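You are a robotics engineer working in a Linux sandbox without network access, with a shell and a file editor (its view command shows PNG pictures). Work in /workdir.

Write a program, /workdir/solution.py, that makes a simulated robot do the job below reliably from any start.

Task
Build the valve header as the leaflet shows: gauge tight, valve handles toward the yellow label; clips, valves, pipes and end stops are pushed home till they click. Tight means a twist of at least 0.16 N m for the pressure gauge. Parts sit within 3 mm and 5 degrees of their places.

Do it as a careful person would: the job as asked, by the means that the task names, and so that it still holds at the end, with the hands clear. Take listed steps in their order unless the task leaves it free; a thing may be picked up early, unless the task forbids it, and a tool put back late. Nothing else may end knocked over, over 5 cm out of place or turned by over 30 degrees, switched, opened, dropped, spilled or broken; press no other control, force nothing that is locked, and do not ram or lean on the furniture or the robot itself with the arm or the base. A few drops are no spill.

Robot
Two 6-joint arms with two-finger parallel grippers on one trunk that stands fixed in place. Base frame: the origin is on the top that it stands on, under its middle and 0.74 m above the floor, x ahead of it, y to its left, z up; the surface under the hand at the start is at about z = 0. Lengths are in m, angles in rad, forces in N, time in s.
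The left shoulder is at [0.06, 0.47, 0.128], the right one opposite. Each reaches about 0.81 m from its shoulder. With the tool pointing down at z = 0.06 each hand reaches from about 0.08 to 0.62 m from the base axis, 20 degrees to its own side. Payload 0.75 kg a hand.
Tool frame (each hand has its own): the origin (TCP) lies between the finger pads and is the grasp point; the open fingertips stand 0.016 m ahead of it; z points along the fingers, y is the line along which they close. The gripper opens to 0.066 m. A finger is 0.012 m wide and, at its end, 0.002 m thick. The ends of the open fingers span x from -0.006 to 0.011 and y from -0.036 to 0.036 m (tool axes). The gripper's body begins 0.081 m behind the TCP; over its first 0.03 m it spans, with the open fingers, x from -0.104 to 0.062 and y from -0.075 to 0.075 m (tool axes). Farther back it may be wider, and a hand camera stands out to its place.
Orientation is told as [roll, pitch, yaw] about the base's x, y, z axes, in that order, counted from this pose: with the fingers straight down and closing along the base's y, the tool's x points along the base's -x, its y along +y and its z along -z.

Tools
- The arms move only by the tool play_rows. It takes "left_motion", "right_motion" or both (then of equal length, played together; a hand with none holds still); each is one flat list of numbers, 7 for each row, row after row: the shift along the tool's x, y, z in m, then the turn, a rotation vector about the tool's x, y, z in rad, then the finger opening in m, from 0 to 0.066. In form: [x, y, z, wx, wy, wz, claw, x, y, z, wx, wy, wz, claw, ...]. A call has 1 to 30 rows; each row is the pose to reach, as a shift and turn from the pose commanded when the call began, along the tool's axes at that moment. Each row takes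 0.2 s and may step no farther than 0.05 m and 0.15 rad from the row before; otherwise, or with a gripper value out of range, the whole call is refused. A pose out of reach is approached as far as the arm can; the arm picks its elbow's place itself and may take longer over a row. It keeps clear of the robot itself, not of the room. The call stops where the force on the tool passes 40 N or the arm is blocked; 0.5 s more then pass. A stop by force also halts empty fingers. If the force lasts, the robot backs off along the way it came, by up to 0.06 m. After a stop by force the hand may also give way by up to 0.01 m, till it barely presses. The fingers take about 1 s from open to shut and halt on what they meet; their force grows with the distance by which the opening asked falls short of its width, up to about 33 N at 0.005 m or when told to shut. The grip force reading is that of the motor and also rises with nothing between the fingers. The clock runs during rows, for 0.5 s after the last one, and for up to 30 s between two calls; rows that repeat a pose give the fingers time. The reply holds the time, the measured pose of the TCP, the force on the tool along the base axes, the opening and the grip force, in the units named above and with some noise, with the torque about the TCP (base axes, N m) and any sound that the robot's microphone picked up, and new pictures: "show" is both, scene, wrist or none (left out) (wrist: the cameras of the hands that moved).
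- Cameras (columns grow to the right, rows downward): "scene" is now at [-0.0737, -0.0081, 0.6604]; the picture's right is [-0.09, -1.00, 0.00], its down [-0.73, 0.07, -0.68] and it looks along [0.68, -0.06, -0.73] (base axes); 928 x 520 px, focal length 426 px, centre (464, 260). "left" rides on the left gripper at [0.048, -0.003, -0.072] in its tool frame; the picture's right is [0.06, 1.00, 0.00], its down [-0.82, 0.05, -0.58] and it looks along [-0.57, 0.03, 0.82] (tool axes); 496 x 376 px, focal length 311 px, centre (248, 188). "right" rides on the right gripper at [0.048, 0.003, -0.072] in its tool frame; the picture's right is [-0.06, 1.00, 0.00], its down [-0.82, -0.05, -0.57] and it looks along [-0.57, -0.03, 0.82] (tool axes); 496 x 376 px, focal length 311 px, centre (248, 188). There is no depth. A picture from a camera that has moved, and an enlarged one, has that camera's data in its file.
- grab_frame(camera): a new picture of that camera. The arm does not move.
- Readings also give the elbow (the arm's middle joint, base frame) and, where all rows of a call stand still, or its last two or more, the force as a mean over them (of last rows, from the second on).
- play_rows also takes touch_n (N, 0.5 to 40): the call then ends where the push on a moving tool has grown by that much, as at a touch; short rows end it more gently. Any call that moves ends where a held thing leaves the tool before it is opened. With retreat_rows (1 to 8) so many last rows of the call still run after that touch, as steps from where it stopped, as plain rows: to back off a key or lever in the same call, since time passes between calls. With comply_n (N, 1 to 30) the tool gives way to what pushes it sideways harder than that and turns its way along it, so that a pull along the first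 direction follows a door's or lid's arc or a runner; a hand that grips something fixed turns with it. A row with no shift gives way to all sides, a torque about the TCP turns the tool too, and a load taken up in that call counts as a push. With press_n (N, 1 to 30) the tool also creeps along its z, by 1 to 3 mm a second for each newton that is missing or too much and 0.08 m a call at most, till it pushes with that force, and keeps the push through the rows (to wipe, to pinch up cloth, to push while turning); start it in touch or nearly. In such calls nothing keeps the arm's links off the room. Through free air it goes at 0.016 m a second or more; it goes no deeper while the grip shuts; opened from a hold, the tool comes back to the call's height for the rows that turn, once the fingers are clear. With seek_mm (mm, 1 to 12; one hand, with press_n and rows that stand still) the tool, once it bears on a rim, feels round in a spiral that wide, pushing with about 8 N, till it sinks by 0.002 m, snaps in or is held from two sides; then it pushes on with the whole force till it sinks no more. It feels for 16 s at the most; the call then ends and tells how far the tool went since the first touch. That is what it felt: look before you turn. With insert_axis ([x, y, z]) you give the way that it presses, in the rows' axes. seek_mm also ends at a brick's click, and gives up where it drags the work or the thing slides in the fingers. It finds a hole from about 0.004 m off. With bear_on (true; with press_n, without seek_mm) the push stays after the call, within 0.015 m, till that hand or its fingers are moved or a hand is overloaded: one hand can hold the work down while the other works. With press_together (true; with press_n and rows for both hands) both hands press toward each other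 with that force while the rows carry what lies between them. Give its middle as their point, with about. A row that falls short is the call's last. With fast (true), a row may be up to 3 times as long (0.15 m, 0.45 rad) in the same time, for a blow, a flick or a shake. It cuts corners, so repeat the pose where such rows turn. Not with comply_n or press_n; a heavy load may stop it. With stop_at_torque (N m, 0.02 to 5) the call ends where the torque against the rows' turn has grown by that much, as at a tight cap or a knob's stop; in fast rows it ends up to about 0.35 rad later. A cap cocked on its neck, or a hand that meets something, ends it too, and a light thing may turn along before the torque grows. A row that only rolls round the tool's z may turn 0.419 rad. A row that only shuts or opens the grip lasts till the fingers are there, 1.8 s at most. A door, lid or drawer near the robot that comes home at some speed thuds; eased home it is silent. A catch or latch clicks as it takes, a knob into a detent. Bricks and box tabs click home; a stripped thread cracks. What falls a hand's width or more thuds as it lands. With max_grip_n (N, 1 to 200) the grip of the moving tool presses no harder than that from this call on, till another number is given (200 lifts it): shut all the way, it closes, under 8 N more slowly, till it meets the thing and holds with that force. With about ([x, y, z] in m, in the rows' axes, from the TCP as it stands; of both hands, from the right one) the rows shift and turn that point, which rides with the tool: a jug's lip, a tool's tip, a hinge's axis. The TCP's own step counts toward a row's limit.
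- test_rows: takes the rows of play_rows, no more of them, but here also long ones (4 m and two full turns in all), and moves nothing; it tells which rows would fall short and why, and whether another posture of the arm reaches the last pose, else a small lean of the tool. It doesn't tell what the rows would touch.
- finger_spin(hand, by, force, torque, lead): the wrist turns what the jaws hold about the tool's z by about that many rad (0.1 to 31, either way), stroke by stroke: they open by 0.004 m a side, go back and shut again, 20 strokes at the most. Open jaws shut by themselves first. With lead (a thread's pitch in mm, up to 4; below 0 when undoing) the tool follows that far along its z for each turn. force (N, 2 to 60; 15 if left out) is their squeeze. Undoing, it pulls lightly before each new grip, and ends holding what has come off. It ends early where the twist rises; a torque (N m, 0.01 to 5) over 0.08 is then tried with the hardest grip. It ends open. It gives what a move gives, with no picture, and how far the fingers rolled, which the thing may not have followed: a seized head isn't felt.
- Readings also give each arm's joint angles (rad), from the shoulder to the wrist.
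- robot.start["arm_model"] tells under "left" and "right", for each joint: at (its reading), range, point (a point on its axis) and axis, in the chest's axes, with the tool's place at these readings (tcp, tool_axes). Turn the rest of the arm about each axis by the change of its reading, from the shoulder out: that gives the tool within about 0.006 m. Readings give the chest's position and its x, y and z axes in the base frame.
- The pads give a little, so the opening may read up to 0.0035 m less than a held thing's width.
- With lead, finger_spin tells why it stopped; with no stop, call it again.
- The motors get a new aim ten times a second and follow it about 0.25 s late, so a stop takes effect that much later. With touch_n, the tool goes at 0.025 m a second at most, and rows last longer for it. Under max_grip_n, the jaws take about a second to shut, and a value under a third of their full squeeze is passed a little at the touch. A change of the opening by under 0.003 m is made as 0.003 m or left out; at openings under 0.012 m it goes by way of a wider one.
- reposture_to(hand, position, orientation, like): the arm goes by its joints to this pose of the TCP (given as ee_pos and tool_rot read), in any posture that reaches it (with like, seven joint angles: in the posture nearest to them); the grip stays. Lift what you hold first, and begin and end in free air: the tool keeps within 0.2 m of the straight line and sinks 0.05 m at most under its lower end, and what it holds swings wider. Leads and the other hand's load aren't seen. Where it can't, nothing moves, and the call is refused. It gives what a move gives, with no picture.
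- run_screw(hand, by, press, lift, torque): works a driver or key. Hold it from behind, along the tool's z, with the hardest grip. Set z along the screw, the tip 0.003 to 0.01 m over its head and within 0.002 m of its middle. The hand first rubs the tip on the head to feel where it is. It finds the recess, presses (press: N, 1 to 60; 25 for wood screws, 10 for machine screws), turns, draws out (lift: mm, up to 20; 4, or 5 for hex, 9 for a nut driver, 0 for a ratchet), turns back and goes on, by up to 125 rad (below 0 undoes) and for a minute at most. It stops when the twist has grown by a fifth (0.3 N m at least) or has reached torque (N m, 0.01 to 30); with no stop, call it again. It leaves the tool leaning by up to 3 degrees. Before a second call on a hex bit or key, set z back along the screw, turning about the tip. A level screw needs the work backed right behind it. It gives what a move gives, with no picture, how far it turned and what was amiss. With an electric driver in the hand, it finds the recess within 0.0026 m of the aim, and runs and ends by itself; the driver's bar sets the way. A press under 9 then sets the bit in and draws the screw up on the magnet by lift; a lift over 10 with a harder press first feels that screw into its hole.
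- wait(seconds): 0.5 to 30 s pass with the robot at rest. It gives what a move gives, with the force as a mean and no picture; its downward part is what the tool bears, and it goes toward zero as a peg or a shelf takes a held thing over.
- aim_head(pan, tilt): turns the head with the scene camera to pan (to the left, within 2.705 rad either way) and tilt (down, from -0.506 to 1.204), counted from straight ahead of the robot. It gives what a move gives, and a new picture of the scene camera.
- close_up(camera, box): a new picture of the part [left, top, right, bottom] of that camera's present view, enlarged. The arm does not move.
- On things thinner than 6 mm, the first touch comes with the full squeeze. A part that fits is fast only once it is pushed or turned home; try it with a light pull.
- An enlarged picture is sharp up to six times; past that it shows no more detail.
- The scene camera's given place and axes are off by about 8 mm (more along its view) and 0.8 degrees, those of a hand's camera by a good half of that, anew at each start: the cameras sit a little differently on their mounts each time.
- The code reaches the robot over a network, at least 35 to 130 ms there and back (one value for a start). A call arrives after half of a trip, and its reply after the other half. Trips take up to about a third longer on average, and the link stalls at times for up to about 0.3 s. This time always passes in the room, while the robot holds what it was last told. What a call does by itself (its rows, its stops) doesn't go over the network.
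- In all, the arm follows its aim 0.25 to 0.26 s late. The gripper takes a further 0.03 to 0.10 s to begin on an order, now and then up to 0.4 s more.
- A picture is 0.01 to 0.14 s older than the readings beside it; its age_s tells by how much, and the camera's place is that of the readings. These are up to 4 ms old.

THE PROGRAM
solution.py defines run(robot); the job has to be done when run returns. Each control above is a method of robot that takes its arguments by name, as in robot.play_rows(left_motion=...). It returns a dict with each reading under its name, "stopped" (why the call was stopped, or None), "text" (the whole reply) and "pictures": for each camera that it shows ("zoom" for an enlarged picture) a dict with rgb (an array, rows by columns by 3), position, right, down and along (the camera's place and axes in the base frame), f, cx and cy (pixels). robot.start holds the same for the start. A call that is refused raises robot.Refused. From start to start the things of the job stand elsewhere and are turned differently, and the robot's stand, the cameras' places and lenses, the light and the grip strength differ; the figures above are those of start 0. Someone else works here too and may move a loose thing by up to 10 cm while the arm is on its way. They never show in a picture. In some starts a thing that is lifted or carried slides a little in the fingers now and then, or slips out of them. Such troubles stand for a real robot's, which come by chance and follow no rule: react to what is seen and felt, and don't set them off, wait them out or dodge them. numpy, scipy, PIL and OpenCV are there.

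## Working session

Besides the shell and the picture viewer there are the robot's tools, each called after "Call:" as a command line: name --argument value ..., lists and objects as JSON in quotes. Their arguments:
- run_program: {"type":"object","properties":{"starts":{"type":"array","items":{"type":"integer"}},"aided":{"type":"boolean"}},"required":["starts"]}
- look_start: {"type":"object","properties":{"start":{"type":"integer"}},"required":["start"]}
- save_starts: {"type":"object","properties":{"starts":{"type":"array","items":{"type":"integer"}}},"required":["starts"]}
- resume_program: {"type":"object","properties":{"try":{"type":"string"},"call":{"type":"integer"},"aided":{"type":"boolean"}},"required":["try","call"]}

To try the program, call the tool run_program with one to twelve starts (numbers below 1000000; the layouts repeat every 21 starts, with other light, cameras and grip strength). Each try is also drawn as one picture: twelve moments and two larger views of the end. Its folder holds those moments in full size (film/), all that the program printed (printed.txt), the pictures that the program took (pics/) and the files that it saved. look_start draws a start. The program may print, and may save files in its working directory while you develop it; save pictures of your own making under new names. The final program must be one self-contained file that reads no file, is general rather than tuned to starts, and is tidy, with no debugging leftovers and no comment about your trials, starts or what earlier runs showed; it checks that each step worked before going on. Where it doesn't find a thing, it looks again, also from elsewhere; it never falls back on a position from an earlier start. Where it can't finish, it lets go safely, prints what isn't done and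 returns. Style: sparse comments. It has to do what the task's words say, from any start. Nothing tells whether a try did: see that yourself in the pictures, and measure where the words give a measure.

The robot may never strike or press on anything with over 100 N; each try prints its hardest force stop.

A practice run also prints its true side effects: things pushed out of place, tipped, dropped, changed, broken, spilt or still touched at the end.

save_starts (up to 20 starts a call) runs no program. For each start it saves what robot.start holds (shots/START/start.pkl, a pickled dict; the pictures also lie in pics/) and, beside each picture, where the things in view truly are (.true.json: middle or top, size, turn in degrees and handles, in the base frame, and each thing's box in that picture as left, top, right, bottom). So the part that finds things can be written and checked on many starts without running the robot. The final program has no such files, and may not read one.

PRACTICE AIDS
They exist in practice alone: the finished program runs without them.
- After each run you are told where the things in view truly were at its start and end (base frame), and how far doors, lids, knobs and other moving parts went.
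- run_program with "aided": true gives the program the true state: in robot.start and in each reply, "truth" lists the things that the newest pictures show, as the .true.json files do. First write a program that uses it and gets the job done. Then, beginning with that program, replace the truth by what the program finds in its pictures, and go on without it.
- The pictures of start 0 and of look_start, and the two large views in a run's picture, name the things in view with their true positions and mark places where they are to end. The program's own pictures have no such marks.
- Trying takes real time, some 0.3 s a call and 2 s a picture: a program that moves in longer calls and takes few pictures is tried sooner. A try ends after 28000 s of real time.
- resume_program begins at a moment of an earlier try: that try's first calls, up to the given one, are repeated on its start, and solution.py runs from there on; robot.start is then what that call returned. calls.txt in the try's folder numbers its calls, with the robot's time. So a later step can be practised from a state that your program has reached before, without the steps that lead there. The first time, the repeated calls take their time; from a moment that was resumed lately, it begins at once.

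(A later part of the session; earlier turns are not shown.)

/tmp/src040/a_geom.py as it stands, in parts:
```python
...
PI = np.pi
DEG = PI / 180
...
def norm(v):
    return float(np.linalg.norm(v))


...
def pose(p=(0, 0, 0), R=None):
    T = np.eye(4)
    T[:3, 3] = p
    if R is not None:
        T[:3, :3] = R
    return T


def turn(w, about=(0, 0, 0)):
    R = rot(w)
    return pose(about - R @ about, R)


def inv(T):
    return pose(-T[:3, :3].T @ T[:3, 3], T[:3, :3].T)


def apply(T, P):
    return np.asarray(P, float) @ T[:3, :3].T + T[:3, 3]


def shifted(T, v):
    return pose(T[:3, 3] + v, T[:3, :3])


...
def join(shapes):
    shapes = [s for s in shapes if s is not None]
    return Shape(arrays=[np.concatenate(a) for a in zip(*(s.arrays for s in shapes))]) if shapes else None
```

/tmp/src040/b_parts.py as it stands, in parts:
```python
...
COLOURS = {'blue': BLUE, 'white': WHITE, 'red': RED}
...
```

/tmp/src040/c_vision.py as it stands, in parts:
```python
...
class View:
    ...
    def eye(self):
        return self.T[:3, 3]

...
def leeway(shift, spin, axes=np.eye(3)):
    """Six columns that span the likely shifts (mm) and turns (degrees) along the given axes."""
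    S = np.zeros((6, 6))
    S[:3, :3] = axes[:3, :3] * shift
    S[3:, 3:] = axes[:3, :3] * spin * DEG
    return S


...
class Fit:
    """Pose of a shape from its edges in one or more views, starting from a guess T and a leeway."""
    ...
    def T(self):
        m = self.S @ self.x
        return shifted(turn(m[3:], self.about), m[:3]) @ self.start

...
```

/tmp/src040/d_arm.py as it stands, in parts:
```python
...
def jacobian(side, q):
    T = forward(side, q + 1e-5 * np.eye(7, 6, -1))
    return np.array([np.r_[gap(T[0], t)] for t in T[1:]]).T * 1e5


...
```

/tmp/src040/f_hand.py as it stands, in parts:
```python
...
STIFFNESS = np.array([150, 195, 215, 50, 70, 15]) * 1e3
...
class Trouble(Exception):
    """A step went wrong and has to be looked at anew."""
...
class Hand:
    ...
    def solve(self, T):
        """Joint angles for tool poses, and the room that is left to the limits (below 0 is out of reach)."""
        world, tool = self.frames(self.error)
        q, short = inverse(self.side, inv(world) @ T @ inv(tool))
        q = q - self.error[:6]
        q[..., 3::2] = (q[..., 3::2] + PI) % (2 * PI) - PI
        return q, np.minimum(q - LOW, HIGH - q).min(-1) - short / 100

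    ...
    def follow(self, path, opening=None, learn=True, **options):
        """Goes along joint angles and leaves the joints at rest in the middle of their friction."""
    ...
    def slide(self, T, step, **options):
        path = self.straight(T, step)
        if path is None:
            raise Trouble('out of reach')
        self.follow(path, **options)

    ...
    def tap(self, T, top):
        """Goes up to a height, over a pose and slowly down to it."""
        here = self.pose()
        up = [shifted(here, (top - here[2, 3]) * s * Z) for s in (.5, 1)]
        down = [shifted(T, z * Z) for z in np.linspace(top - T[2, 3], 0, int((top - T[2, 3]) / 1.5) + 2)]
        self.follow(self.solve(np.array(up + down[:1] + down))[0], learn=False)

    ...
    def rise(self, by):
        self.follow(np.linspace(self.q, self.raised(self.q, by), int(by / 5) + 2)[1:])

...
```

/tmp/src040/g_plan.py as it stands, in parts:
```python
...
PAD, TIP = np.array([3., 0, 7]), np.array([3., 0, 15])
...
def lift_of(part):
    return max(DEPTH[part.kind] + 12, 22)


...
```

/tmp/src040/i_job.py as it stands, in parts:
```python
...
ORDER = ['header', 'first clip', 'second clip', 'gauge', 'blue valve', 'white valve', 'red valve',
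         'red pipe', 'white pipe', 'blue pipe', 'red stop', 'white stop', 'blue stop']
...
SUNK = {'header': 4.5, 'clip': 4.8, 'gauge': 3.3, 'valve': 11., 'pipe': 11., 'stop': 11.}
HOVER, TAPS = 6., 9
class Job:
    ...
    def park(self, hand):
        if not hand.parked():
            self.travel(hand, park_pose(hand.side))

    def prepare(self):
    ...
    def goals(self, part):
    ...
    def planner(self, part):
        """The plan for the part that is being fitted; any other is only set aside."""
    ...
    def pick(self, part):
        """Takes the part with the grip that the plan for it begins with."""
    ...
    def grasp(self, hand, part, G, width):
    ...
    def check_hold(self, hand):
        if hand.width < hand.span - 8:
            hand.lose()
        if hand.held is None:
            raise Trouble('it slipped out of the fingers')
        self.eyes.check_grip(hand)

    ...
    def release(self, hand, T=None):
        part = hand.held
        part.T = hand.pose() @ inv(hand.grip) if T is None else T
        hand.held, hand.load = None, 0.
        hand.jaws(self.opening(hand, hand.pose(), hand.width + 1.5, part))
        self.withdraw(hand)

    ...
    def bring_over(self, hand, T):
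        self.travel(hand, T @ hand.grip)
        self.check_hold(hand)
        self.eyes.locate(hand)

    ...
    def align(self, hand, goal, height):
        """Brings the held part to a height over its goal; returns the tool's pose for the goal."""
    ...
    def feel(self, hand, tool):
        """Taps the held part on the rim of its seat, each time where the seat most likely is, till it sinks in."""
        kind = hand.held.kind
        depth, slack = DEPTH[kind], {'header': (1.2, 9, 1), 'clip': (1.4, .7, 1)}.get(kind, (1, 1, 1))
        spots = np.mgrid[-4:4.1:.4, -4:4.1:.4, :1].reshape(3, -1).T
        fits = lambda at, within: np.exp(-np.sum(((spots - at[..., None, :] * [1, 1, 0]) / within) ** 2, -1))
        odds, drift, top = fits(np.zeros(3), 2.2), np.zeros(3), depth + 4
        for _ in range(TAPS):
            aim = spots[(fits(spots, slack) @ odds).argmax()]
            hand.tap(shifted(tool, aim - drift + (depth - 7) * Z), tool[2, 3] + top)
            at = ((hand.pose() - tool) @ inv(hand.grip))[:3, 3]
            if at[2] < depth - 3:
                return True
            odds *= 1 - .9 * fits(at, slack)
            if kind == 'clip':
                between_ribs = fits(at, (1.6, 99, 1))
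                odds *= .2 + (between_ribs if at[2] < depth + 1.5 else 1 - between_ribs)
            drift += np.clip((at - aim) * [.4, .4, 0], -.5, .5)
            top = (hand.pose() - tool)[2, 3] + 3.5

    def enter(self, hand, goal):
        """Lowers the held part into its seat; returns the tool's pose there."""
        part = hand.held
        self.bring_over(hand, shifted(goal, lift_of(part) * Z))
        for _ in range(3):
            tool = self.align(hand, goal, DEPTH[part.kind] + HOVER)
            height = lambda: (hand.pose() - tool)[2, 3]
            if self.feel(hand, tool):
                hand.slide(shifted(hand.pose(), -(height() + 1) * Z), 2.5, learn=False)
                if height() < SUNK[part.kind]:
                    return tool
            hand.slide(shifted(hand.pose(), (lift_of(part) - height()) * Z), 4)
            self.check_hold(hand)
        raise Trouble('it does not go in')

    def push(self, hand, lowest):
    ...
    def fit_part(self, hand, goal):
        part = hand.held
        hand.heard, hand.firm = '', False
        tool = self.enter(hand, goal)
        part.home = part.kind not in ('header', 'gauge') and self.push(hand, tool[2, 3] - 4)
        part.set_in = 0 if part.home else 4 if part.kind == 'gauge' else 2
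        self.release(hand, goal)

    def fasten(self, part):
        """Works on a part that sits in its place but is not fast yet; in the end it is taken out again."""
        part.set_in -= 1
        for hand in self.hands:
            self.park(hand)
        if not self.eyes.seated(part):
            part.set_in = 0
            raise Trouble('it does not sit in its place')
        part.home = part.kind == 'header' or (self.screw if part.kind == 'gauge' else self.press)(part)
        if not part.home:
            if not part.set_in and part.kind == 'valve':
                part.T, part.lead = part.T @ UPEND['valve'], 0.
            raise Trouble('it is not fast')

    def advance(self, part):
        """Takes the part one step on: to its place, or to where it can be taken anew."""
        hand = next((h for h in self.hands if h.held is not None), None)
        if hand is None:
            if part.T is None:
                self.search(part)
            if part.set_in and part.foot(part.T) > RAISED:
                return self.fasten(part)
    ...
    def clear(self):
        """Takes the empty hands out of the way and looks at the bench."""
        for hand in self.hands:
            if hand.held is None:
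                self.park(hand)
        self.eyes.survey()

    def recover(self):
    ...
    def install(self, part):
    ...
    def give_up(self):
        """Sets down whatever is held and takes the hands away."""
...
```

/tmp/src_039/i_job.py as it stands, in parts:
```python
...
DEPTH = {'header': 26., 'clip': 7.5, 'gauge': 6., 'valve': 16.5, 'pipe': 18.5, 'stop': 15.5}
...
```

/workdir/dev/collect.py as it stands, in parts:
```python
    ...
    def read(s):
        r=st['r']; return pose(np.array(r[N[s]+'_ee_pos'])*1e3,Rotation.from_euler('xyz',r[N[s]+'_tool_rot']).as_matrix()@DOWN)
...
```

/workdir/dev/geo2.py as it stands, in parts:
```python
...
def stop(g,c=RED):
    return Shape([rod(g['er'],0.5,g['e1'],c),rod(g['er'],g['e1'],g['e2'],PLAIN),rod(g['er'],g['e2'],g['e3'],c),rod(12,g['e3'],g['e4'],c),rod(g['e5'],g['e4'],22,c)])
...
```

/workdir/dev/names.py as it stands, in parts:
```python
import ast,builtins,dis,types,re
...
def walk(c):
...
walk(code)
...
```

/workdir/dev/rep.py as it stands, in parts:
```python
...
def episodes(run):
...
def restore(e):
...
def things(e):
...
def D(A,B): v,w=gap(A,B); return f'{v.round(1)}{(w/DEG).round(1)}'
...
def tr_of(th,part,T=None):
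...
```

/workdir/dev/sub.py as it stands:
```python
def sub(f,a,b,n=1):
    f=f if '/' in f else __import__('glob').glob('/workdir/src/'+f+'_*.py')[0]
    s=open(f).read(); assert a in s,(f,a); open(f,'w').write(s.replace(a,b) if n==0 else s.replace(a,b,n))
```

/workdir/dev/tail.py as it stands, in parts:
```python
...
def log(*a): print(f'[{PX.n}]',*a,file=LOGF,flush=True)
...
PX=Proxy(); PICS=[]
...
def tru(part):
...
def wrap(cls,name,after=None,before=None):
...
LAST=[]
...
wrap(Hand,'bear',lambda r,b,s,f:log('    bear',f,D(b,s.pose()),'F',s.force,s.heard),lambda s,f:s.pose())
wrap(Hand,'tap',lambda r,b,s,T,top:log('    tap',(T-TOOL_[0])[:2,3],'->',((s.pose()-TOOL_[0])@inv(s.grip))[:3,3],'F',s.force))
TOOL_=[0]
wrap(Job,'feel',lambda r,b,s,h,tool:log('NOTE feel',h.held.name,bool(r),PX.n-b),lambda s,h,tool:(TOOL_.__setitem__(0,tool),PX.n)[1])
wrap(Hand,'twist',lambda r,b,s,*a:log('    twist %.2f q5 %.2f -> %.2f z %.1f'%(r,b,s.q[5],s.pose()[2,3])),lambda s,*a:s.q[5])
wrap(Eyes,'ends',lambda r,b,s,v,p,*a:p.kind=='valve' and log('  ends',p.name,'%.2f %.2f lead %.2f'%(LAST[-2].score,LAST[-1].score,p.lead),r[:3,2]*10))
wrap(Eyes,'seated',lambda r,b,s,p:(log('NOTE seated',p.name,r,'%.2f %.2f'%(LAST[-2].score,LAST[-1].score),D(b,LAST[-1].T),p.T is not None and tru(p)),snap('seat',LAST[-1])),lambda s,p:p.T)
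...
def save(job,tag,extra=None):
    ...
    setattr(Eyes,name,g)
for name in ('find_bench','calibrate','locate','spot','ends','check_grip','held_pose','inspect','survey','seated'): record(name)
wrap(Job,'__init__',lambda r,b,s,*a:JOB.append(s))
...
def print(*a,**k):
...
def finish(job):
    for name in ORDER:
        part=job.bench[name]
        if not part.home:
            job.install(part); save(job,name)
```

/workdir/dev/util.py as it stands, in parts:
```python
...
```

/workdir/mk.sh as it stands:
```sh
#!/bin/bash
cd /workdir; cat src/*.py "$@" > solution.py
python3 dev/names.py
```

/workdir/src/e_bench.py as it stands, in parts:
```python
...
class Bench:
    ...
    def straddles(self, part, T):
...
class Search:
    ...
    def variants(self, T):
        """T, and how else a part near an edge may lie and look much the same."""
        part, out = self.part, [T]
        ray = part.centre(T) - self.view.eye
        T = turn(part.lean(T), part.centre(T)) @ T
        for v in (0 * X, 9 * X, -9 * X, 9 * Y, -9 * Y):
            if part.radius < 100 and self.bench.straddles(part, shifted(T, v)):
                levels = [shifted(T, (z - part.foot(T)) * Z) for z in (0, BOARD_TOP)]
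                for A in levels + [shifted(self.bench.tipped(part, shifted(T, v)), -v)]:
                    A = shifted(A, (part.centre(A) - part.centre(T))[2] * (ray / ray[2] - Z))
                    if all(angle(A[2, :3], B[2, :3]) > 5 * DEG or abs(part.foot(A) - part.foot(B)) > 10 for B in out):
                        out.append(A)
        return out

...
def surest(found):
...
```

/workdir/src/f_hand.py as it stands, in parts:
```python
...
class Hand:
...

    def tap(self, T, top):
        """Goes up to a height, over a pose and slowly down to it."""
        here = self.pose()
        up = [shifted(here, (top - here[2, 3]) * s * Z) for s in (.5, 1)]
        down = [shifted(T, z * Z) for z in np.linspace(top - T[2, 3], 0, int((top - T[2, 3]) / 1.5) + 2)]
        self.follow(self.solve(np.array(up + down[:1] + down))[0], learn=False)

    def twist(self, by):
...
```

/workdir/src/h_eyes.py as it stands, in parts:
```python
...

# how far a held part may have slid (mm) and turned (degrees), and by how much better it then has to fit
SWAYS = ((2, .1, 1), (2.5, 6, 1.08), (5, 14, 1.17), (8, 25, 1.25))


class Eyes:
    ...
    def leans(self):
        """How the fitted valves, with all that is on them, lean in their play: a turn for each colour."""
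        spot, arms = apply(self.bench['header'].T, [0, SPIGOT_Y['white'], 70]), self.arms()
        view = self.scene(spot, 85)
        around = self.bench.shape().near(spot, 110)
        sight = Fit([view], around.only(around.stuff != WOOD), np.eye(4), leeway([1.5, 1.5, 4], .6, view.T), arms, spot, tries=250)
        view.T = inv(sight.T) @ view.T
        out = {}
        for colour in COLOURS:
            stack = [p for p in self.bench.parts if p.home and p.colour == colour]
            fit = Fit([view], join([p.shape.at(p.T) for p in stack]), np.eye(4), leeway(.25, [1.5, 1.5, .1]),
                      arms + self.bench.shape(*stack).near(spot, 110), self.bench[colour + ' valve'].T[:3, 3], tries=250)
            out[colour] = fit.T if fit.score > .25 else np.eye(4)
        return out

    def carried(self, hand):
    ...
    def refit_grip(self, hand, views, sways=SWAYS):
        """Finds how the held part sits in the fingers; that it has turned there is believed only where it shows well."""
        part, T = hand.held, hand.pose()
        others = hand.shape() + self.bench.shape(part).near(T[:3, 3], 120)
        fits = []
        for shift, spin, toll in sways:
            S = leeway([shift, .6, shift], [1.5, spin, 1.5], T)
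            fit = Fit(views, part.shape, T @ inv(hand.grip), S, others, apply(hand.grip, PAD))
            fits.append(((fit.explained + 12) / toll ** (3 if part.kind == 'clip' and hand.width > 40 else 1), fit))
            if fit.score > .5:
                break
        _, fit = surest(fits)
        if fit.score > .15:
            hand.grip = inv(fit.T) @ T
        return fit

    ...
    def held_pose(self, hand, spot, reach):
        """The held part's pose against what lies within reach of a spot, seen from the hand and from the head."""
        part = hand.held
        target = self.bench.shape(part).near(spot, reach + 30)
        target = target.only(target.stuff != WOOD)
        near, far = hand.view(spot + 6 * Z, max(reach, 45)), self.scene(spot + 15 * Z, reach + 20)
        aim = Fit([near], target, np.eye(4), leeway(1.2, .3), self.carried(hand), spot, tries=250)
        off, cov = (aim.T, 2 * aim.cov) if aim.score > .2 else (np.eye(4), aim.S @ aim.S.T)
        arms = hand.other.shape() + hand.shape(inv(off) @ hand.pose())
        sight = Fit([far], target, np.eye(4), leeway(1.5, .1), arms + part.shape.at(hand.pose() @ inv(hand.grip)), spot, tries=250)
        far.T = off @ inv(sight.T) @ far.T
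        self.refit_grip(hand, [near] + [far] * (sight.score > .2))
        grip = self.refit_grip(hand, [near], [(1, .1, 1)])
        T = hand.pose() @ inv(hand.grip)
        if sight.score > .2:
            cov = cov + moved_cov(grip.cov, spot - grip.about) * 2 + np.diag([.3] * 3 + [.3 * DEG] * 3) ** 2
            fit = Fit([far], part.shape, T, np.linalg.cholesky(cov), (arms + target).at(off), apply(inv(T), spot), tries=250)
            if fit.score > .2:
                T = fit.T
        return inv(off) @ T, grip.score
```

```bash
cd /workdir && python3 - <<'E'
exec(open('dev/sub.py').read())
sub('h','''        """How the fitted valves, with all that is on them, lean in their play: a turn for each colour."""
''','''        """Sees how the fitted valves, with all that is on them, lean in their play."""
''')
sub('h','''        out = {}
        for colour in COLOURS:
            stack = [p for p in self.bench.parts if p.home and p.colour == colour]
''','''        for colour in COLOURS:
            stack = [p for p in self.bench.parts if p.home and p.colour == colour]
''')
sub('h','''            out[colour] = fit.T if fit.score > .25 else np.eye(4)
        return out
''','''            for part in stack if fit.score > .25 else ():
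                part.T = fit.T @ part.T
''')
sub('h','''# how far a held part may have slid (mm) and turned (degrees), and by how much better it then has to fit
SWAYS = ((2, .1, 1), (2.5, 6, 1.08), (5, 14, 1.17), (8, 25, 1.25))
''','''# how far a held part may have slid (mm), swung and rolled (degrees), and by how much better it then has to fit
SWAYS = [(2, .1, 0, 1), (2.5, 6, 0, 1.08), (5, 14, 0, 1.17), (8, 25, 0, 1.25)] + [(3, 4, a, 1.25) for a in (-10, 10, -22, 22)]
''')
sub('h','''        fits = []
        for shift, spin, toll in sways:
            S = leeway([shift, .6, shift], [1.5, spin, 1.5], T)
            fit = Fit(views, part.shape, T @ inv(hand.grip), S, others, apply(hand.grip, PAD))
            fits.append(((fit.explained + 12) / toll ** (3 if part.kind == 'clip' and hand.width > 40 else 1), fit))
            if fit.score > .5:
                break
''','''        pad, fits = apply(hand.grip, PAD), []
        rolls = hand.width < {'header': 20, 'valve': 27}.get(part.kind, 0)
        for shift, spin, roll, toll in sways:
            if roll and (not rolls or surest(fits)[1].score > .35):
                break
            S = leeway([shift, .6, shift], [4 if roll else 1.5, spin, 4 if roll else 1.5], T)
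            fit = Fit(views, part.shape, T @ inv(hand.grip) @ turn(roll * DEG * Z, pad), S, others, pad)
            fits.append(((fit.explained + 12) / toll ** (3 if part.kind == 'clip' and hand.width > 40 else 1), fit))
            if fit.score > .5:
                break
''')
sub('h','[(1, .1, 1)]','[(1, .1, 0, 1)]')
sub('e','''        """T, and how else a part near an edge may lie and look much the same."""
        part, out = self.part, [T]
''','''        """T, and how else the part may lie and look much the same: by an edge, or one spigot on."""
        part, out = self.part, [T]
        if part.kind == 'header':
            return [T @ pose(y * Y) for y in (0, -55, 55)]
''')
sub('e','''            if part.radius < 100 and self.bench.straddles(part, shifted(T, v)):''','''            if self.bench.straddles(part, shifted(T, v)):''')
sub('f','''    def tap(self, T, top):
        """Goes up to a height, over a pose and slowly down to it."""
        here = self.pose()
        up = [shifted(here, (top - here[2, 3]) * s * Z) for s in (.5, 1)]
        down = [shifted(T, z * Z) for z in np.linspace(top - T[2, 3], 0, int((top - T[2, 3]) / 1.5) + 2)]
        self.follow(self.solve(np.array(up + down[:1] + down))[0], learn=False)
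''','''    def tap(self, T, top, soft):
        """Goes up to a height, over a pose and slowly down; the last soft mm so as to push nothing aside."""
        here = self.pose()
        up = [shifted(here, (top - here[2, 3]) * s * Z) for s in (.5, 1)]
        down = [shifted(T, z * Z) for z in np.linspace(top - T[2, 3], soft, int((top - T[2, 3] - soft) / 1.5) + 2)]
        path = self.solve(np.array(up + down[:1] + down))[0]
        lever = jacobian(self.side, path[-1])[2]
        give = lever / STIFFNESS / (lever @ (lever / STIFFNESS))
        self.follow(np.vstack([path, path[-1] - np.outer(np.arange(1.5, soft + 1, 1.5), give)]), learn=False)

    def wriggle(self, T, about):
        """Turns the tool to and fro about an upright line while it sways a little along y."""
        poses = [turn(3 * DEG * np.sin(3 * a) * Z, about) @ shifted(T, np.sin(a) * Y) for a in np.linspace(0, 2 * PI, 13)[1:]]
        self.follow(self.solve(np.array(poses))[0], learn=False)
''')
sub('i','''        kind = hand.held.kind
        depth, slack = DEPTH[kind], {'header': (1.2, 9, 1), 'clip': (1.4, .7, 1)}.get(kind, (1, 1, 1))
''','''        part, kind = hand.held, hand.held.kind
        depth, slack = DEPTH[kind], {'header': (1.2, 9, 1), 'clip': (1.4, 1.1, 1)}.get(kind, (1, 1, 1))
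        where = lambda: ((hand.pose() - tool) @ inv(hand.grip))[:3, 3]
''')
sub('i','''        for _ in range(TAPS):
            aim = spots[(fits(spots, slack) @ odds).argmax()]
            hand.tap(shifted(tool, aim - drift + (depth - 7) * Z), tool[2, 3] + top)
            at = ((hand.pose() - tool) @ inv(hand.grip))[:3, 3]
            if at[2] < depth - 3:
                return True
''','''        for _ in range(TAPS // 2 if part.round else TAPS):
            aim = spots[(fits(spots, slack) @ odds).argmax()]
            low = shifted(tool, aim - drift + (depth - 7) * Z)
            hand.tap(low, tool[2, 3] + top, 4.5 * part.round)
            at = where()
            if kind == 'clip' and at[2] > depth - 3:
                hand.wriggle(low, (low @ inv(hand.grip))[:3, 3])
            if where()[2] < depth - 3:
                return True
''')
sub('i','''    def enter(self, hand, goal):
        """Lowers the held part into its seat; returns the tool's pose there."""
        part = hand.held
        self.bring_over(hand, shifted(goal, lift_of(part) * Z))
        for _ in range(3):
            tool = self.align(hand, goal, DEPTH[part.kind] + HOVER)
            height = lambda: (hand.pose() - tool)[2, 3]
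            if self.feel(hand, tool):
                hand.slide(shifted(hand.pose(), -(height() + 1) * Z), 2.5, learn=False)
                if height() < SUNK[part.kind]:
                    return tool
            hand.slide(shifted(hand.pose(), (lift_of(part) - height()) * Z), 4)
            self.check_hold(hand)
        raise Trouble('it does not go in')
''','''    def sway(self, colour, p):
        """How far the leaning stack of a colour has taken a point aside."""
        for part in self.bench.parts:
            if part.home and part.colour:
                part.T = self.goals(part)[0]
        valve = self.bench[colour + ' valve']
        own = apply(inv(valve.T), p)
        self.eyes.leans()
        return (apply(valve.T, own) - p) * [1, 1, 0]

    def enter(self, hand, goal):
        """Lowers the held part into its seat; returns the tool's pose for the goal."""
        part = hand.held
        for _ in range(6 if part.round else 3):
            aside = self.sway(part.colour, goal[:3, 3] + DEPTH[part.kind] * Z) if part.round else 0 * Z
            self.bring_over(hand, shifted(goal, aside + lift_of(part) * Z))
            tool = self.align(hand, shifted(goal, aside), DEPTH[part.kind] + HOVER)
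            height = lambda: (hand.pose() - tool)[2, 3]
            if self.feel(hand, tool):
                hand.slide(shifted(hand.pose(), -(height() + 1) * Z), 2.5, learn=False)
                if height() < SUNK[part.kind]:
                    return shifted(tool, -aside)
            hand.slide(shifted(hand.pose(), (lift_of(part) - height()) * Z), 4)
            if part.round:
                hand.rise(30)
        raise Trouble('it does not go in')
''')
sub('i','''        part.set_in = 0 if part.home else 4 if part.kind == 'gauge' else 2
        self.release(hand, goal)
''','''        part.set_in = 0 if part.home else 4 if part.kind == 'gauge' else 2
        if part.round:
            self.centre(hand, tool)
        self.release(hand, goal)

    def centre(self, hand, tool):
        """Takes the tool sideways over a pose, and with it the stack that it holds."""
        for _ in range(2):
            v = (tool - hand.pose())[:3, 3] * [1, 1, 0]
            if norm(v) > .8:
                hand.slide(shifted(hand.pose(), v), .7, learn=False)

    def upright(self, stop):
        """Whether a finished stack stands straight; if not, it is set right by its end stop."""
        goal = self.goals(stop)[0]
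        if norm(self.sway(stop.colour, stop.centre(goal))) < 2.2:
            return True
        self.current = stop
        hand, G, width, _ = self.planner(stop).pick()
        self.grasp(hand, stop, G, width)
        self.centre(hand, pose(goal[:3, 3], stop.T[:3, :3]) @ hand.grip)
        self.release(hand, goal)
        self.park(hand)
''')
E
grep -n "def grasp" -A32 src/i_job.py | head -5; sed -n '/def install/,$p' src/i_job.py
```

```text
104:    def grasp(self, hand, part, G, width):
105-        eyes = self.eyes
106-        self.travel(hand, part.T @ G @ pose(-BACK * Z), self.opening(hand, part.T @ G, width, part))
107-        for back in (BACK, 22):
108-            if back < BACK:
    def install(self, part):
        self.current, faults = part, 0
        for _ in range(20):
            try:
                if faults:
                    faults = 0
                    self.recover()
                if not part.home:
                    self.advance(part)
                if part.home:
                    return self.clear()
            except (Trouble, self.robot.Refused, np.linalg.LinAlgError) as why:
                print(f'{part.name}: {why}')
                faults += 1
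        raise Trouble(f'the {part.name} could not be fitted')

    def give_up(self):
        """Sets down whatever is held and takes the hands away."""
        self.current = None
        for hand in self.hands:
            try:
                if hand.held is not None:
                    T, twin, _ = self.planner(hand.held).put(hand, True)
                    hand.grip = twin @ hand.grip
                    self.put_down(hand, T)
                self.park(hand)
            except (Trouble, self.robot.Refused) as why:
                print(f'{hand.name} hand: {why}')


def run(robot):
    job = Job(robot)
    try:
        job.prepare()
        for name in ORDER:
            job.install(job.bench[name])
    except (Trouble, robot.Refused) as why:
        print(why)
        job.give_up()
    missing = [name for name in ORDER if not job.bench[name].home]
    print('Not done: ' + ', '.join(missing) if missing else 'The valve header is built.')
```

```bash
cd /workdir && python3 - <<'E'
exec(open('dev/sub.py').read())
s=open('src/i_job.py').read()
i=s.index('    def install(self, part):'); j=s.index('    def give_up')
s=s[:i]+'''    def install(self, part):
        if not part.home:
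            self.advance(part)
        if part.home:
            self.clear()
        return part.home

    def persist(self, step, name, times):
        """Repeats a step on a part till it is done, and sets things in order after each fault."""
        self.current, fault = self.bench[name], False
        for _ in range(times):
            try:
                if fault:
                    fault = False
                    self.recover()
                if step(self.current):
                    return
            except (Trouble, self.robot.Refused, np.linalg.LinAlgError) as why:
                print(f'{name}: {why}')
                fault = True
        raise Trouble(f'the {name} is not in its place')

'''+s[j:]
i=s.index('def run(robot)')
s=s[:i]+'''def run(robot):
    job = Job(robot)
    try:
        job.prepare()
        for name in ORDER:
            job.persist(job.install, name, 20)
        for name in ORDER[-3:]:
            job.persist(job.upright, name, 4)
        print('The valve header is built.')
    except (Trouble, robot.Refused) as why:
        job.give_up()
        print(f'Not done: {why}. Not fitted:', ', '.join(name for name in ORDER if not job.bench[name].home) or 'nothing')
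'''
s=s.replace('''        self.current = stop
''','')
open('src/i_job.py','w').write(s)
sub('dev/tail.py',"lambda r,b,s,T,top:log('    tap'","lambda r,b,s,T,*a:log('    tap'")
sub('dev/tail.py',"TOOL_=[0]\n","""TOOL_=[0]
wrap(Hand,'wriggle',lambda r,b,s,T,*a:log('    wrig ->',((s.pose()-TOOL_[0])@inv(s.grip))[:3,3],'F',s.force))
wrap(Job,'sway',lambda r,b,s,c,p:log('NOTE sway',c,r,'%.2f'%LAST[-3+list(COLOURS).index(c)].score,tru(s.bench[c+(' pipe' if s.bench[c+' pipe'].home else ' valve')])))
""")
sub('dev/tail.py',"'survey','seated')","'survey','seated','leans')")
sub('dev/tail.py',"log('NOTE feel',h.held.name,bool(r),PX.n-b),lambda s,h,tool:(TOOL_.__setitem__(0,tool),PX.n)[1])","log('NOTE feel',h.held.name,bool(r),len(NT)),lambda s,h,tool:(TOOL_.__setitem__(0,tool),NT.clear()))\nNT=[]; wrap(Hand,'tap',lambda *a:NT.append(1))")
s=open('dev/full.py').read()
s=s.replace("job.install(part); save(job,name)","job.persist(job.install,name,20); save(job,name)\n    for name in ORDER[-3:]: job.persist(job.upright,name,4)")
open('dev/full.py','w').write(s)
E
cat dev/full.py; ./mk.sh dev/tail.py dev/full.py
cat > dev/fin.py <<'E'
exec(open('/workdir/dev/rep.py').read())
for run in sorted(os.path.basename(d) for r in sys.argv[1:] for d in glob.glob(f'/workdir/runs/{r}*')):
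    th={}
    for e in episodes(run):
        for t in things(e): th[t['name'],np.sign(t['centre'][1]-.01) if 'clip' in t['name'] and t['centre'][2]>.06 else 0]=t
    H=np.array(th['brass header',0]['centre'])*1e3
    print(run,'H',H,'valve yaws',[t['yaw'] for (n,_),t in th.items() if 'push-fit' in n],'tilts',[t['tilt'] for (n,_),t in th.items() if 'push-fit' in n],'gauge',[(t['yaw'],t['centre'][2]) for (n,_),t in th.items() if 'gauge' in n])
E
python3 dev/fin.py 040
```

```text
def main(robot):
    job=Job(robot); job.prepare(); save(job,'prep'); finish(job)
040_start44 H [426.  40.  66.] valve yaws [91.0, 91.0, 90.0] tilts [0, 0, 1] gauge [(90.0, 0.107)]
040_start45 H [424. -58.  66.] valve yaws [87.0, 92.0, 90.0] tilts [0, 0, 0] gauge [(90.0, 0.107)]
040_start46 H [424.  40.  66.] valve yaws [91.0, 90.0, 90.0] tilts [0, 0, 0] gauge [(91.0, 0.107)]
040_start47 H [425.  42.  66.] valve yaws [91.0, 90.0, 90.0] tilts [0, 0, 0] gauge [(90.0, 0.107)]
040_start50 H [427.  43.  66.] valve yaws [88.0, 90.0, 93.0] tilts [4, 0, 0] gauge [(90.0, 0.107)]
040_start51 H [426.  39.  66.] valve yaws [91.0, 90.0, 90.0] tilts [0, 0, 1] gauge [(90.0, 0.107)]
040_start52 H [426.  43.  66.] valve yaws [89.0, 88.0, 89.0] tilts [0, 0, 0] gauge [(92.0, 0.107)]
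040_start53 H [426.  41.  66.] valve yaws [91.0, 89.0, 91.0] tilts [0, 0, 0] gauge [(87.0, 0.107)]
```

```bash
cd /workdir && cat > /tmp/g.py <<'E'
exec(open('/workdir/dev/rep.py').read())
for e in episodes('040_start52'):
    if e['name'] in('check_grip','held_pose') and e['n']<200:
        job,a,k=restore(e); h=a[0]
        if h.held.kind!='header': continue
        g0=h.grip; t0=time.time(); r=getattr(job.eyes,e['name'])(*a,**k); T=h.pose()@inv(h.grip); t=tr_of(things(e),h.held,T)
        print(e['n'],e['name'],'w%.1f'%h.width,'%.2f'%(r if np.isscalar(r) else r[1]),D(inv(g0),inv(h.grip)),'yaw %.1f'%(np.arctan2(T[1,0],T[0,0])/DEG),t['yaw'],t['tilt'],'%.1fs'%(time.time()-t0))
E
python3 /tmp/g.py
```

```text
44 check_grip w15.1 0.37 [-3.6 -0.2  1.5][ 0.5 -3.6  0.8] yaw 170.9 -99.0 3 0.2s
46 check_grip w15.1 0.34 [-0.1  0.1  0.3][-0.2  0.  -0.1] yaw 180.0 -90.0 2 0.4s
50 held_pose w15.1 0.34 [ 0.5 -0.3 -0.3][ 0.7  2.1 -0. ] yaw 179.3 -90.0 2 1.0s
53 held_pose w15.1 0.34 [0. 0. 0.][-0. -0.  0.] yaw 179.2 -91.0 2 0.9s
69 check_grip w25.7 0.39 [ 1.6 -0.4 -1.2][ 0.4 -0.1 -0.5] yaw 179.7 -90.0 0 0.2s
72 check_grip w25.7 0.36 [-0.1  0.1  0.1][-0.2 -0.   0.7] yaw 44.4 135.0 0 0.2s
89 check_grip w15.5 0.36 [ 0.1 -0.1 -0.3][ 0.1  0.  -0.2] yaw 45.7 136.0 0 0.2s
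93 check_grip w15.1 0.48 [1.8 4.7 6.7][-12.1   0.4   9.7] yaw -15.5 75.0 2 0.2s
97 held_pose w15.1 0.48 [2.3 5.  7.3][-13.8   0.7   9.8] yaw -17.4 73.0 2 0.7s
100 held_pose w15.1 0.48 [2.1 5.1 6.7][-14.1  -0.2   9.5] yaw -17.2 73.0 1 0.7s
103 held_pose w15.1 0.49 [1.7 4.8 7.6][-13.7  -0.2   9.8] yaw -17.3 73.0 2 0.7s
107 check_grip w15.1 0.48 [-3.2  4.8  5.5][-16.5 -11.3  11. ] yaw -19.6 71.0 10 0.2s
110 held_pose w15.1 0.47 [1.2 4.8 7.2][-18.2  -2.1   9.9] yaw -21.0 69.0 3 0.7s
113 held_pose w15.1 0.47 [1.5 5.  7.9][-19.7  -2.2  10.8] yaw -22.7 68.0 3 0.8s
116 held_pose w15.1 0.47 [1.8 5.3 7.6][-20.6  -2.2  11.1] yaw -23.9 66.0 3 0.7s
139 check_grip w25.7 0.43 [ 0.8 -0.2 -0.8][ 0.4 -0.   0.3] yaw -24.7 65.0 0 0.2s
141 check_grip w25.7 0.43 [ 0.  -0.1 -0.1][0.1 0.  0.1] yaw -0.6 90.0 0 0.2s
145 held_pose w25.7 0.42 [-0.  -0.   0.1][ 0.1 -0.   0. ] yaw -0.3 90.0 1 0.7s
```

```bash
cd /workdir && python3 - <<'E'
exec(open('dev/sub.py').read())
sub('dev/tail.py',"job.install(part); save(job,name)","job.persist(job.install,name,20); save(job,name)\n    for name in ORDER[-3:]: job.persist(job.upright,name,4)")
E
./mk.sh dev/tail.py dev/full.py; tail -8 solution.py
```

```text
def finish(job):
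    for name in ORDER:
        part=job.bench[name]
        if not part.home:
            job.persist(job.install,name,20); save(job,name)
    for name in ORDER[-3:]: job.persist(job.upright,name,4)
def main(robot):
    job=Job(robot); job.prepare(); save(job,'prep'); finish(job)
```

Call:
run_program --starts '[42,43]' --aided true

```text
start 42: the program ran to its end; ended at 1449 s after 707 calls; force stops 0; side effects: manifold valve white on the floor; picture: runs/041_start42/film.png
truly, at the start (base frame, m): brass header middle [0.575, 0.041, 0.039], turned 90.0 degrees; saddle clip middle [0.558, -0.192, 0.024], turned -107.0 degrees; saddle clip middle [0.611, 0.258, 0.024], turned -19.0 degrees; pressure gauge middle [0.6, 0.36, 0.049], turned 90.0 degrees; red push-fit valve middle [0.599, -0.235, 0.024], turned 164.0 degrees; white push-fit valve middle [0.632, -0.054, 0.024], turned 69.0 degrees; blue push-fit valve middle [0.293, -0.196, 0.01], turned 173.0 degrees; red pipe length middle [0.52, 0.285, 0.057], turned 90.0 degrees; white pipe length middle [0.445, 0.285, 0.057], turned 90.0 degrees; blue pipe length middle [0.37, 0.285, 0.057], turned 90.0 degrees; red end stop middle [0.478, -0.335, 0.011], turned 102.0 degrees; white end stop middle [0.522, 0.369, 0.025], turned 15.0 degrees; blue end stop middle [0.482, -0.27, 0.025], turned -21.0 degrees; leaflet middle [0.168, -0.022, 0.133], turned 92.0 degrees; header mount middle [0.425, 0.05, 0.042], turned 90.0 degrees; valve header board middle [0.485, 0.05, 0.016], turned 90.0 degrees
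truly, at the end (base frame, m): brass header middle [0.424, 0.041, 0.066], turned 90.0 degrees; saddle clip middle [0.425, -0.075, 0.068], turned -89.0 degrees; saddle clip middle [0.424, 0.175, 0.068], turned -90.0 degrees; pressure gauge middle [0.424, 0.136, 0.107], turned 90.0 degrees; red push-fit valve middle [0.599, -0.235, 0.024], turned 164.0 degrees; blue push-fit valve middle [0.431, 0.082, 0.105], turned 88.0 degrees; red pipe length middle [0.52, 0.285, 0.057], turned 90.0 degrees; white pipe length middle [0.445, 0.285, 0.057], turned 90.0 degrees; blue pipe length middle [0.37, 0.285, 0.057], turned 90.0 degrees; red end stop middle [0.478, -0.335, 0.011], turned 102.0 degrees; white end stop middle [0.522, 0.369, 0.025], turned 15.0 degrees; blue end stop middle [0.482, -0.27, 0.025], turned -22.0 degrees; scrap tray middle [0.3, 0.495, 0.013], turned 90.0 degrees

start 43: the program ran to its end; ended at 1163 s after 678 calls; force stops 0; side effects: none; picture: runs/041_start43/film.png
truly, at the start (base frame, m): brass header middle [0.598, -0.046, 0.037], turned -62.0 degrees; saddle clip middle [0.577, -0.353, 0.024], turned -30.0 degrees; saddle clip middle [0.592, 0.163, 0.024], turned -121.0 degrees; pressure gauge middle [0.608, 0.233, 0.025], turned -43.0 degrees; red push-fit valve middle [0.545, -0.236, 0.024], turned -165.0 degrees; white push-fit valve middle [0.508, -0.343, 0.024], turned 70.0 degrees; blue push-fit valve middle [0.312, -0.276, 0.021], turned -145.0 degrees; red pipe length middle [0.52, 0.185, 0.057], turned 90.0 degrees; white pipe length middle [0.445, 0.185, 0.057], turned 90.0 degrees; blue pipe length middle [0.37, 0.185, 0.057], turned 90.0 degrees; red end stop middle [0.458, -0.373, 0.025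], turned -87.0 degrees; white end stop middle [0.485, 0.283, 0.025], turned 134.0 degrees; blue end stop middle [0.435, -0.433, 0.011], turned 125.0 degrees; leaflet middle [0.199, -0.009, 0.133], turned 92.0 degrees; header mount middle [0.425, -0.05, 0.042], turned 90.0 degrees; valve header board middle [0.485, -0.05, 0.016], turned 90.0 degrees
truly, at the end (base frame, m): brass header middle [0.424, -0.057, 0.066], turned 90.0 degrees; saddle clip middle [0.425, -0.174, 0.068], turned -90.0 degrees; saddle clip middle [0.424, 0.076, 0.068], turned -90.0 degrees; pressure gauge middle [0.423, 0.038, 0.107], turned 90.0 degrees; red push-fit valve middle [0.431, -0.126, 0.105], turned 91.0 degrees; white push-fit valve middle [0.431, -0.071, 0.105], turned 92.0 degrees; blue push-fit valve middle [0.43, -0.016, 0.105], turned 89.0 degrees; red pipe length middle [0.424, -0.126, 0.16], turned 151.0 degrees; white pipe length middle [0.424, -0.07, 0.161], turned 135.0 degrees; blue pipe length middle [0.423, -0.016, 0.16], turned 151.0 degrees; red end stop middle [0.424, -0.126, 0.198], turned -42.0 degrees; white end stop middle [0.423, -0.07, 0.198], turned 134.0 degrees; blue end stop middle [0.423, -0.016, 0.198], turned 51.0 degrees; scrap tray middle [0.3, 0.395, 0.013], turned 90.0 degrees
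```

```bash
cd /workdir; dev/F 041 14; grep -n "white valve" runs/041_start42/log.txt | head -30 | cut -c1-170; grep "NOTE sway" runs/041_start43/log.txt
```

```text
== 041_start42 [707] END t=1448 real=1436 robot=1308
[347] PRINT white valve: the grip on the white valve missed
[378] PRINT white valve: the white valve is not to be found
[408] PRINT white valve: the white valve is not to be found
[438] PRINT white valve: the white valve is not to be found
[468] PRINT white valve: the white valve is not to be found
[499] PRINT white valve: the white valve is not to be found
[529] PRINT white valve: the white valve is not to be found
[558] PRINT white valve: the white valve is not to be found
[588] PRINT white valve: the white valve is not to be found
[618] PRINT white valve: the white valve is not to be found
[647] PRINT white valve: the white valve is not to be found
[677] PRINT white valve: the white valve is not to be found
[707] PRINT white valve: the white valve is not to be found
[707] DONE
taps: he1 fc1 sc1 ga1 bv1 
== 041_start43 [678] END t=1161 real=1604 robot=1394
[57] PRINT header: the header does not lie as thought
[66] PRINT header: the header does not lie as thought
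taps: he1 fc5 sc1 ga1 bv1 wv1 rv1 rp2 wp1 bp1 rs1 ws1 bs1 
3:[8]   ends white valve 0.51 0.43 lead 0.08 [ 9.3 -3.6  0.2]
4:[8]   inspect white valve 2 None (array([623. , -56. ,  25.9]), array([ 9.3, -3.6,  0.2]))
20:[17]   white valve (array([623. , -56. ,  25.9]), array([ 9.3, -3.6,  0.2]))
283:[338] plan white valve right w 62.0 firm False cost 24.9 z [ 2.6  6.3 -7.3] at [623.  -56.   25.9] 4s
285:[341]   spot white valve [ 2.1 -0.3  2.4][-0.1  0.8  0.4]
286:[341]   ends white valve 0.42 0.33 lead 0.17 [ 9.4 -3.5  0.1]
289:[344]   spot white valve [0. 0. 0.][0.1 0.2 0.3]
290:[344]   ends white valve 0.38 0.29 lead 0.26 [ 9.4 -3.4  0. ]
295:[347] PRINT white valve: the grip on the white valve missed
298:[353]   inspect white valve 1 None False
299:[355]   inspect white valve 0 None False
301:[358]   inspect white valve 0 right False
303:[362]   inspect white valve 0 left False
305:[364]   inspect white valve 0 left False
307:[366]   inspect white valve 0 left False
309:[368]   inspect white valve 0 left False
311:[372]   inspect white valve 0 right False
313:[374]   inspect white valve 0 right False
315:[376]   inspect white valve 0 right False
317:[378]   inspect white valve 0 right False
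318:[378] PRINT white valve: the white valve is not to be found
319:[382]   inspect white valve 1 None False
320:[384]   inspect white valve 0 None False
322:[387]   inspect white valve 0 right False
324:[392]   inspect white valve 0 left False
326:[394]   inspect white valve 0 left False
328:[396]   inspect white valve 0 left False
330:[398]   inspect white valve 0 left False
332:[402]   inspect white valve 0 right False
334:[404]   inspect white valve 0 right False
[492] NOTE sway red [-1.1  0.2 -0. ] 0.50 true[ 431. -127.  105.] 90.0 1
[530] NOTE sway white [ 0.2 -0.1 -0. ] 0.48 true[431. -71. 105.] 92.0 0
[557] NOTE sway blue [ 0.3  0.7 -0. ] 0.51 true[431. -16. 105.] 88.0 1
[586] NOTE sway red [-1.5  0.2 -0. ] 0.52 true[ 423. -126.  160.] 151.0 1
[620] NOTE sway white [-0.1  0.2  0. ] 0.48 true[424. -71. 160.] 135.0 0
[652] NOTE sway blue [ 0.2  0.1 -0. ] 0.51 true[424. -15. 161.] 151.0 1
[676] NOTE sway red [-0.2 -0.1 -0. ] 0.52 true[ 424. -126.  160.] 151.0 0
[677] NOTE sway white [ 0.3  1.3 -0. ] 0.44 true[424. -70. 161.] 135.0 1
[678] NOTE sway blue [ 0.   0.2 -0. ] 0.50 true[423. -16. 160.] 151.0 0
```

```bash
cd /workdir && sed -n 283,298p runs/041_start42/log.txt | cut -c1-170; cd runs/041_start42; ls | grep -E "^(o|p)03(4|5[0-3])"; python3 ../../dev/mont.py ../../view/a.png 3 0.9 o0341_spot.jpg o0344_spot.jpg o0343_loc0.jpg p0340_right.png; sed -n 338,350p calls.txt | cut -c1-200
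```

```text
[338] plan white valve right w 62.0 firm False cost 24.9 z [ 2.6  6.3 -7.3] at [623.  -56.   25.9] 4s
[340]   locate right 0.14 n44 [0.9 0.4 0.4][-0. -0. -0.]
[341]   spot white valve [ 2.1 -0.3  2.4][-0.1  0.8  0.4]
[341]   ends white valve 0.42 0.33 lead 0.17 [ 9.4 -3.5  0.1]
[342]     slide [ 1.3 -0.6  3. ][ 0.2 -0.1 -0.2] F [4.6 2.  0.1] load 0.0
[343]   locate right 0.13 n48 [ 0.5 -0.4 -0.1][-0.1  0.  -0.1]
[344]   spot white valve [0. 0. 0.][0.1 0.2 0.3]
[344]   ends white valve 0.38 0.29 lead 0.26 [ 9.4 -3.4  0. ]
[345]     slide [ 2.9 -2.4  7.7][ 0.2 -0.3 -0.4] F [-15.2  -8.1   1.8] load 0.0
[346]     slide [ 0.1 -0.5 -1.8][ 0.1  0.1 -0.3] F [-7.7 -4.2  0.3] load 0.0
[347]    ! play_rows  ['heard: thud']
[347]     jaws 0 -> 0.0 26.0
[347] PRINT white valve: the grip on the white valve missed
[348]     jaws 12.0 -> 11.8 0.1
[349]     slide [-0.5 -0.  -4.4][-0.3 -0.   0.2] F [-0.3 -1.  -1.7] load 0.0
[353]   inspect white valve 1 None False
o0340_loc0.jpg
o0341_spot.jpg
o0343_loc0.jpg
o0344_spot.jpg
p0340_right.png
p0341_zoom.png
p0343_right.png
p0344_zoom.png
p0351_zoom.png
p0352_zoom.png
p0353_zoom.png
338 562.9 s close_up
339 573.8 s play_rows
340 574.0 s grab_frame
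341 574.2 s close_up
342 576.4 s play_rows
343 576.6 s grab_frame
344 576.8 s close_up
345 578.9 s play_rows
346 580.3 s play_rows
347 582.1 s play_rows
348 583.4 s play_rows
349 585.8 s play_rows
350 591.1 s play_rows
```

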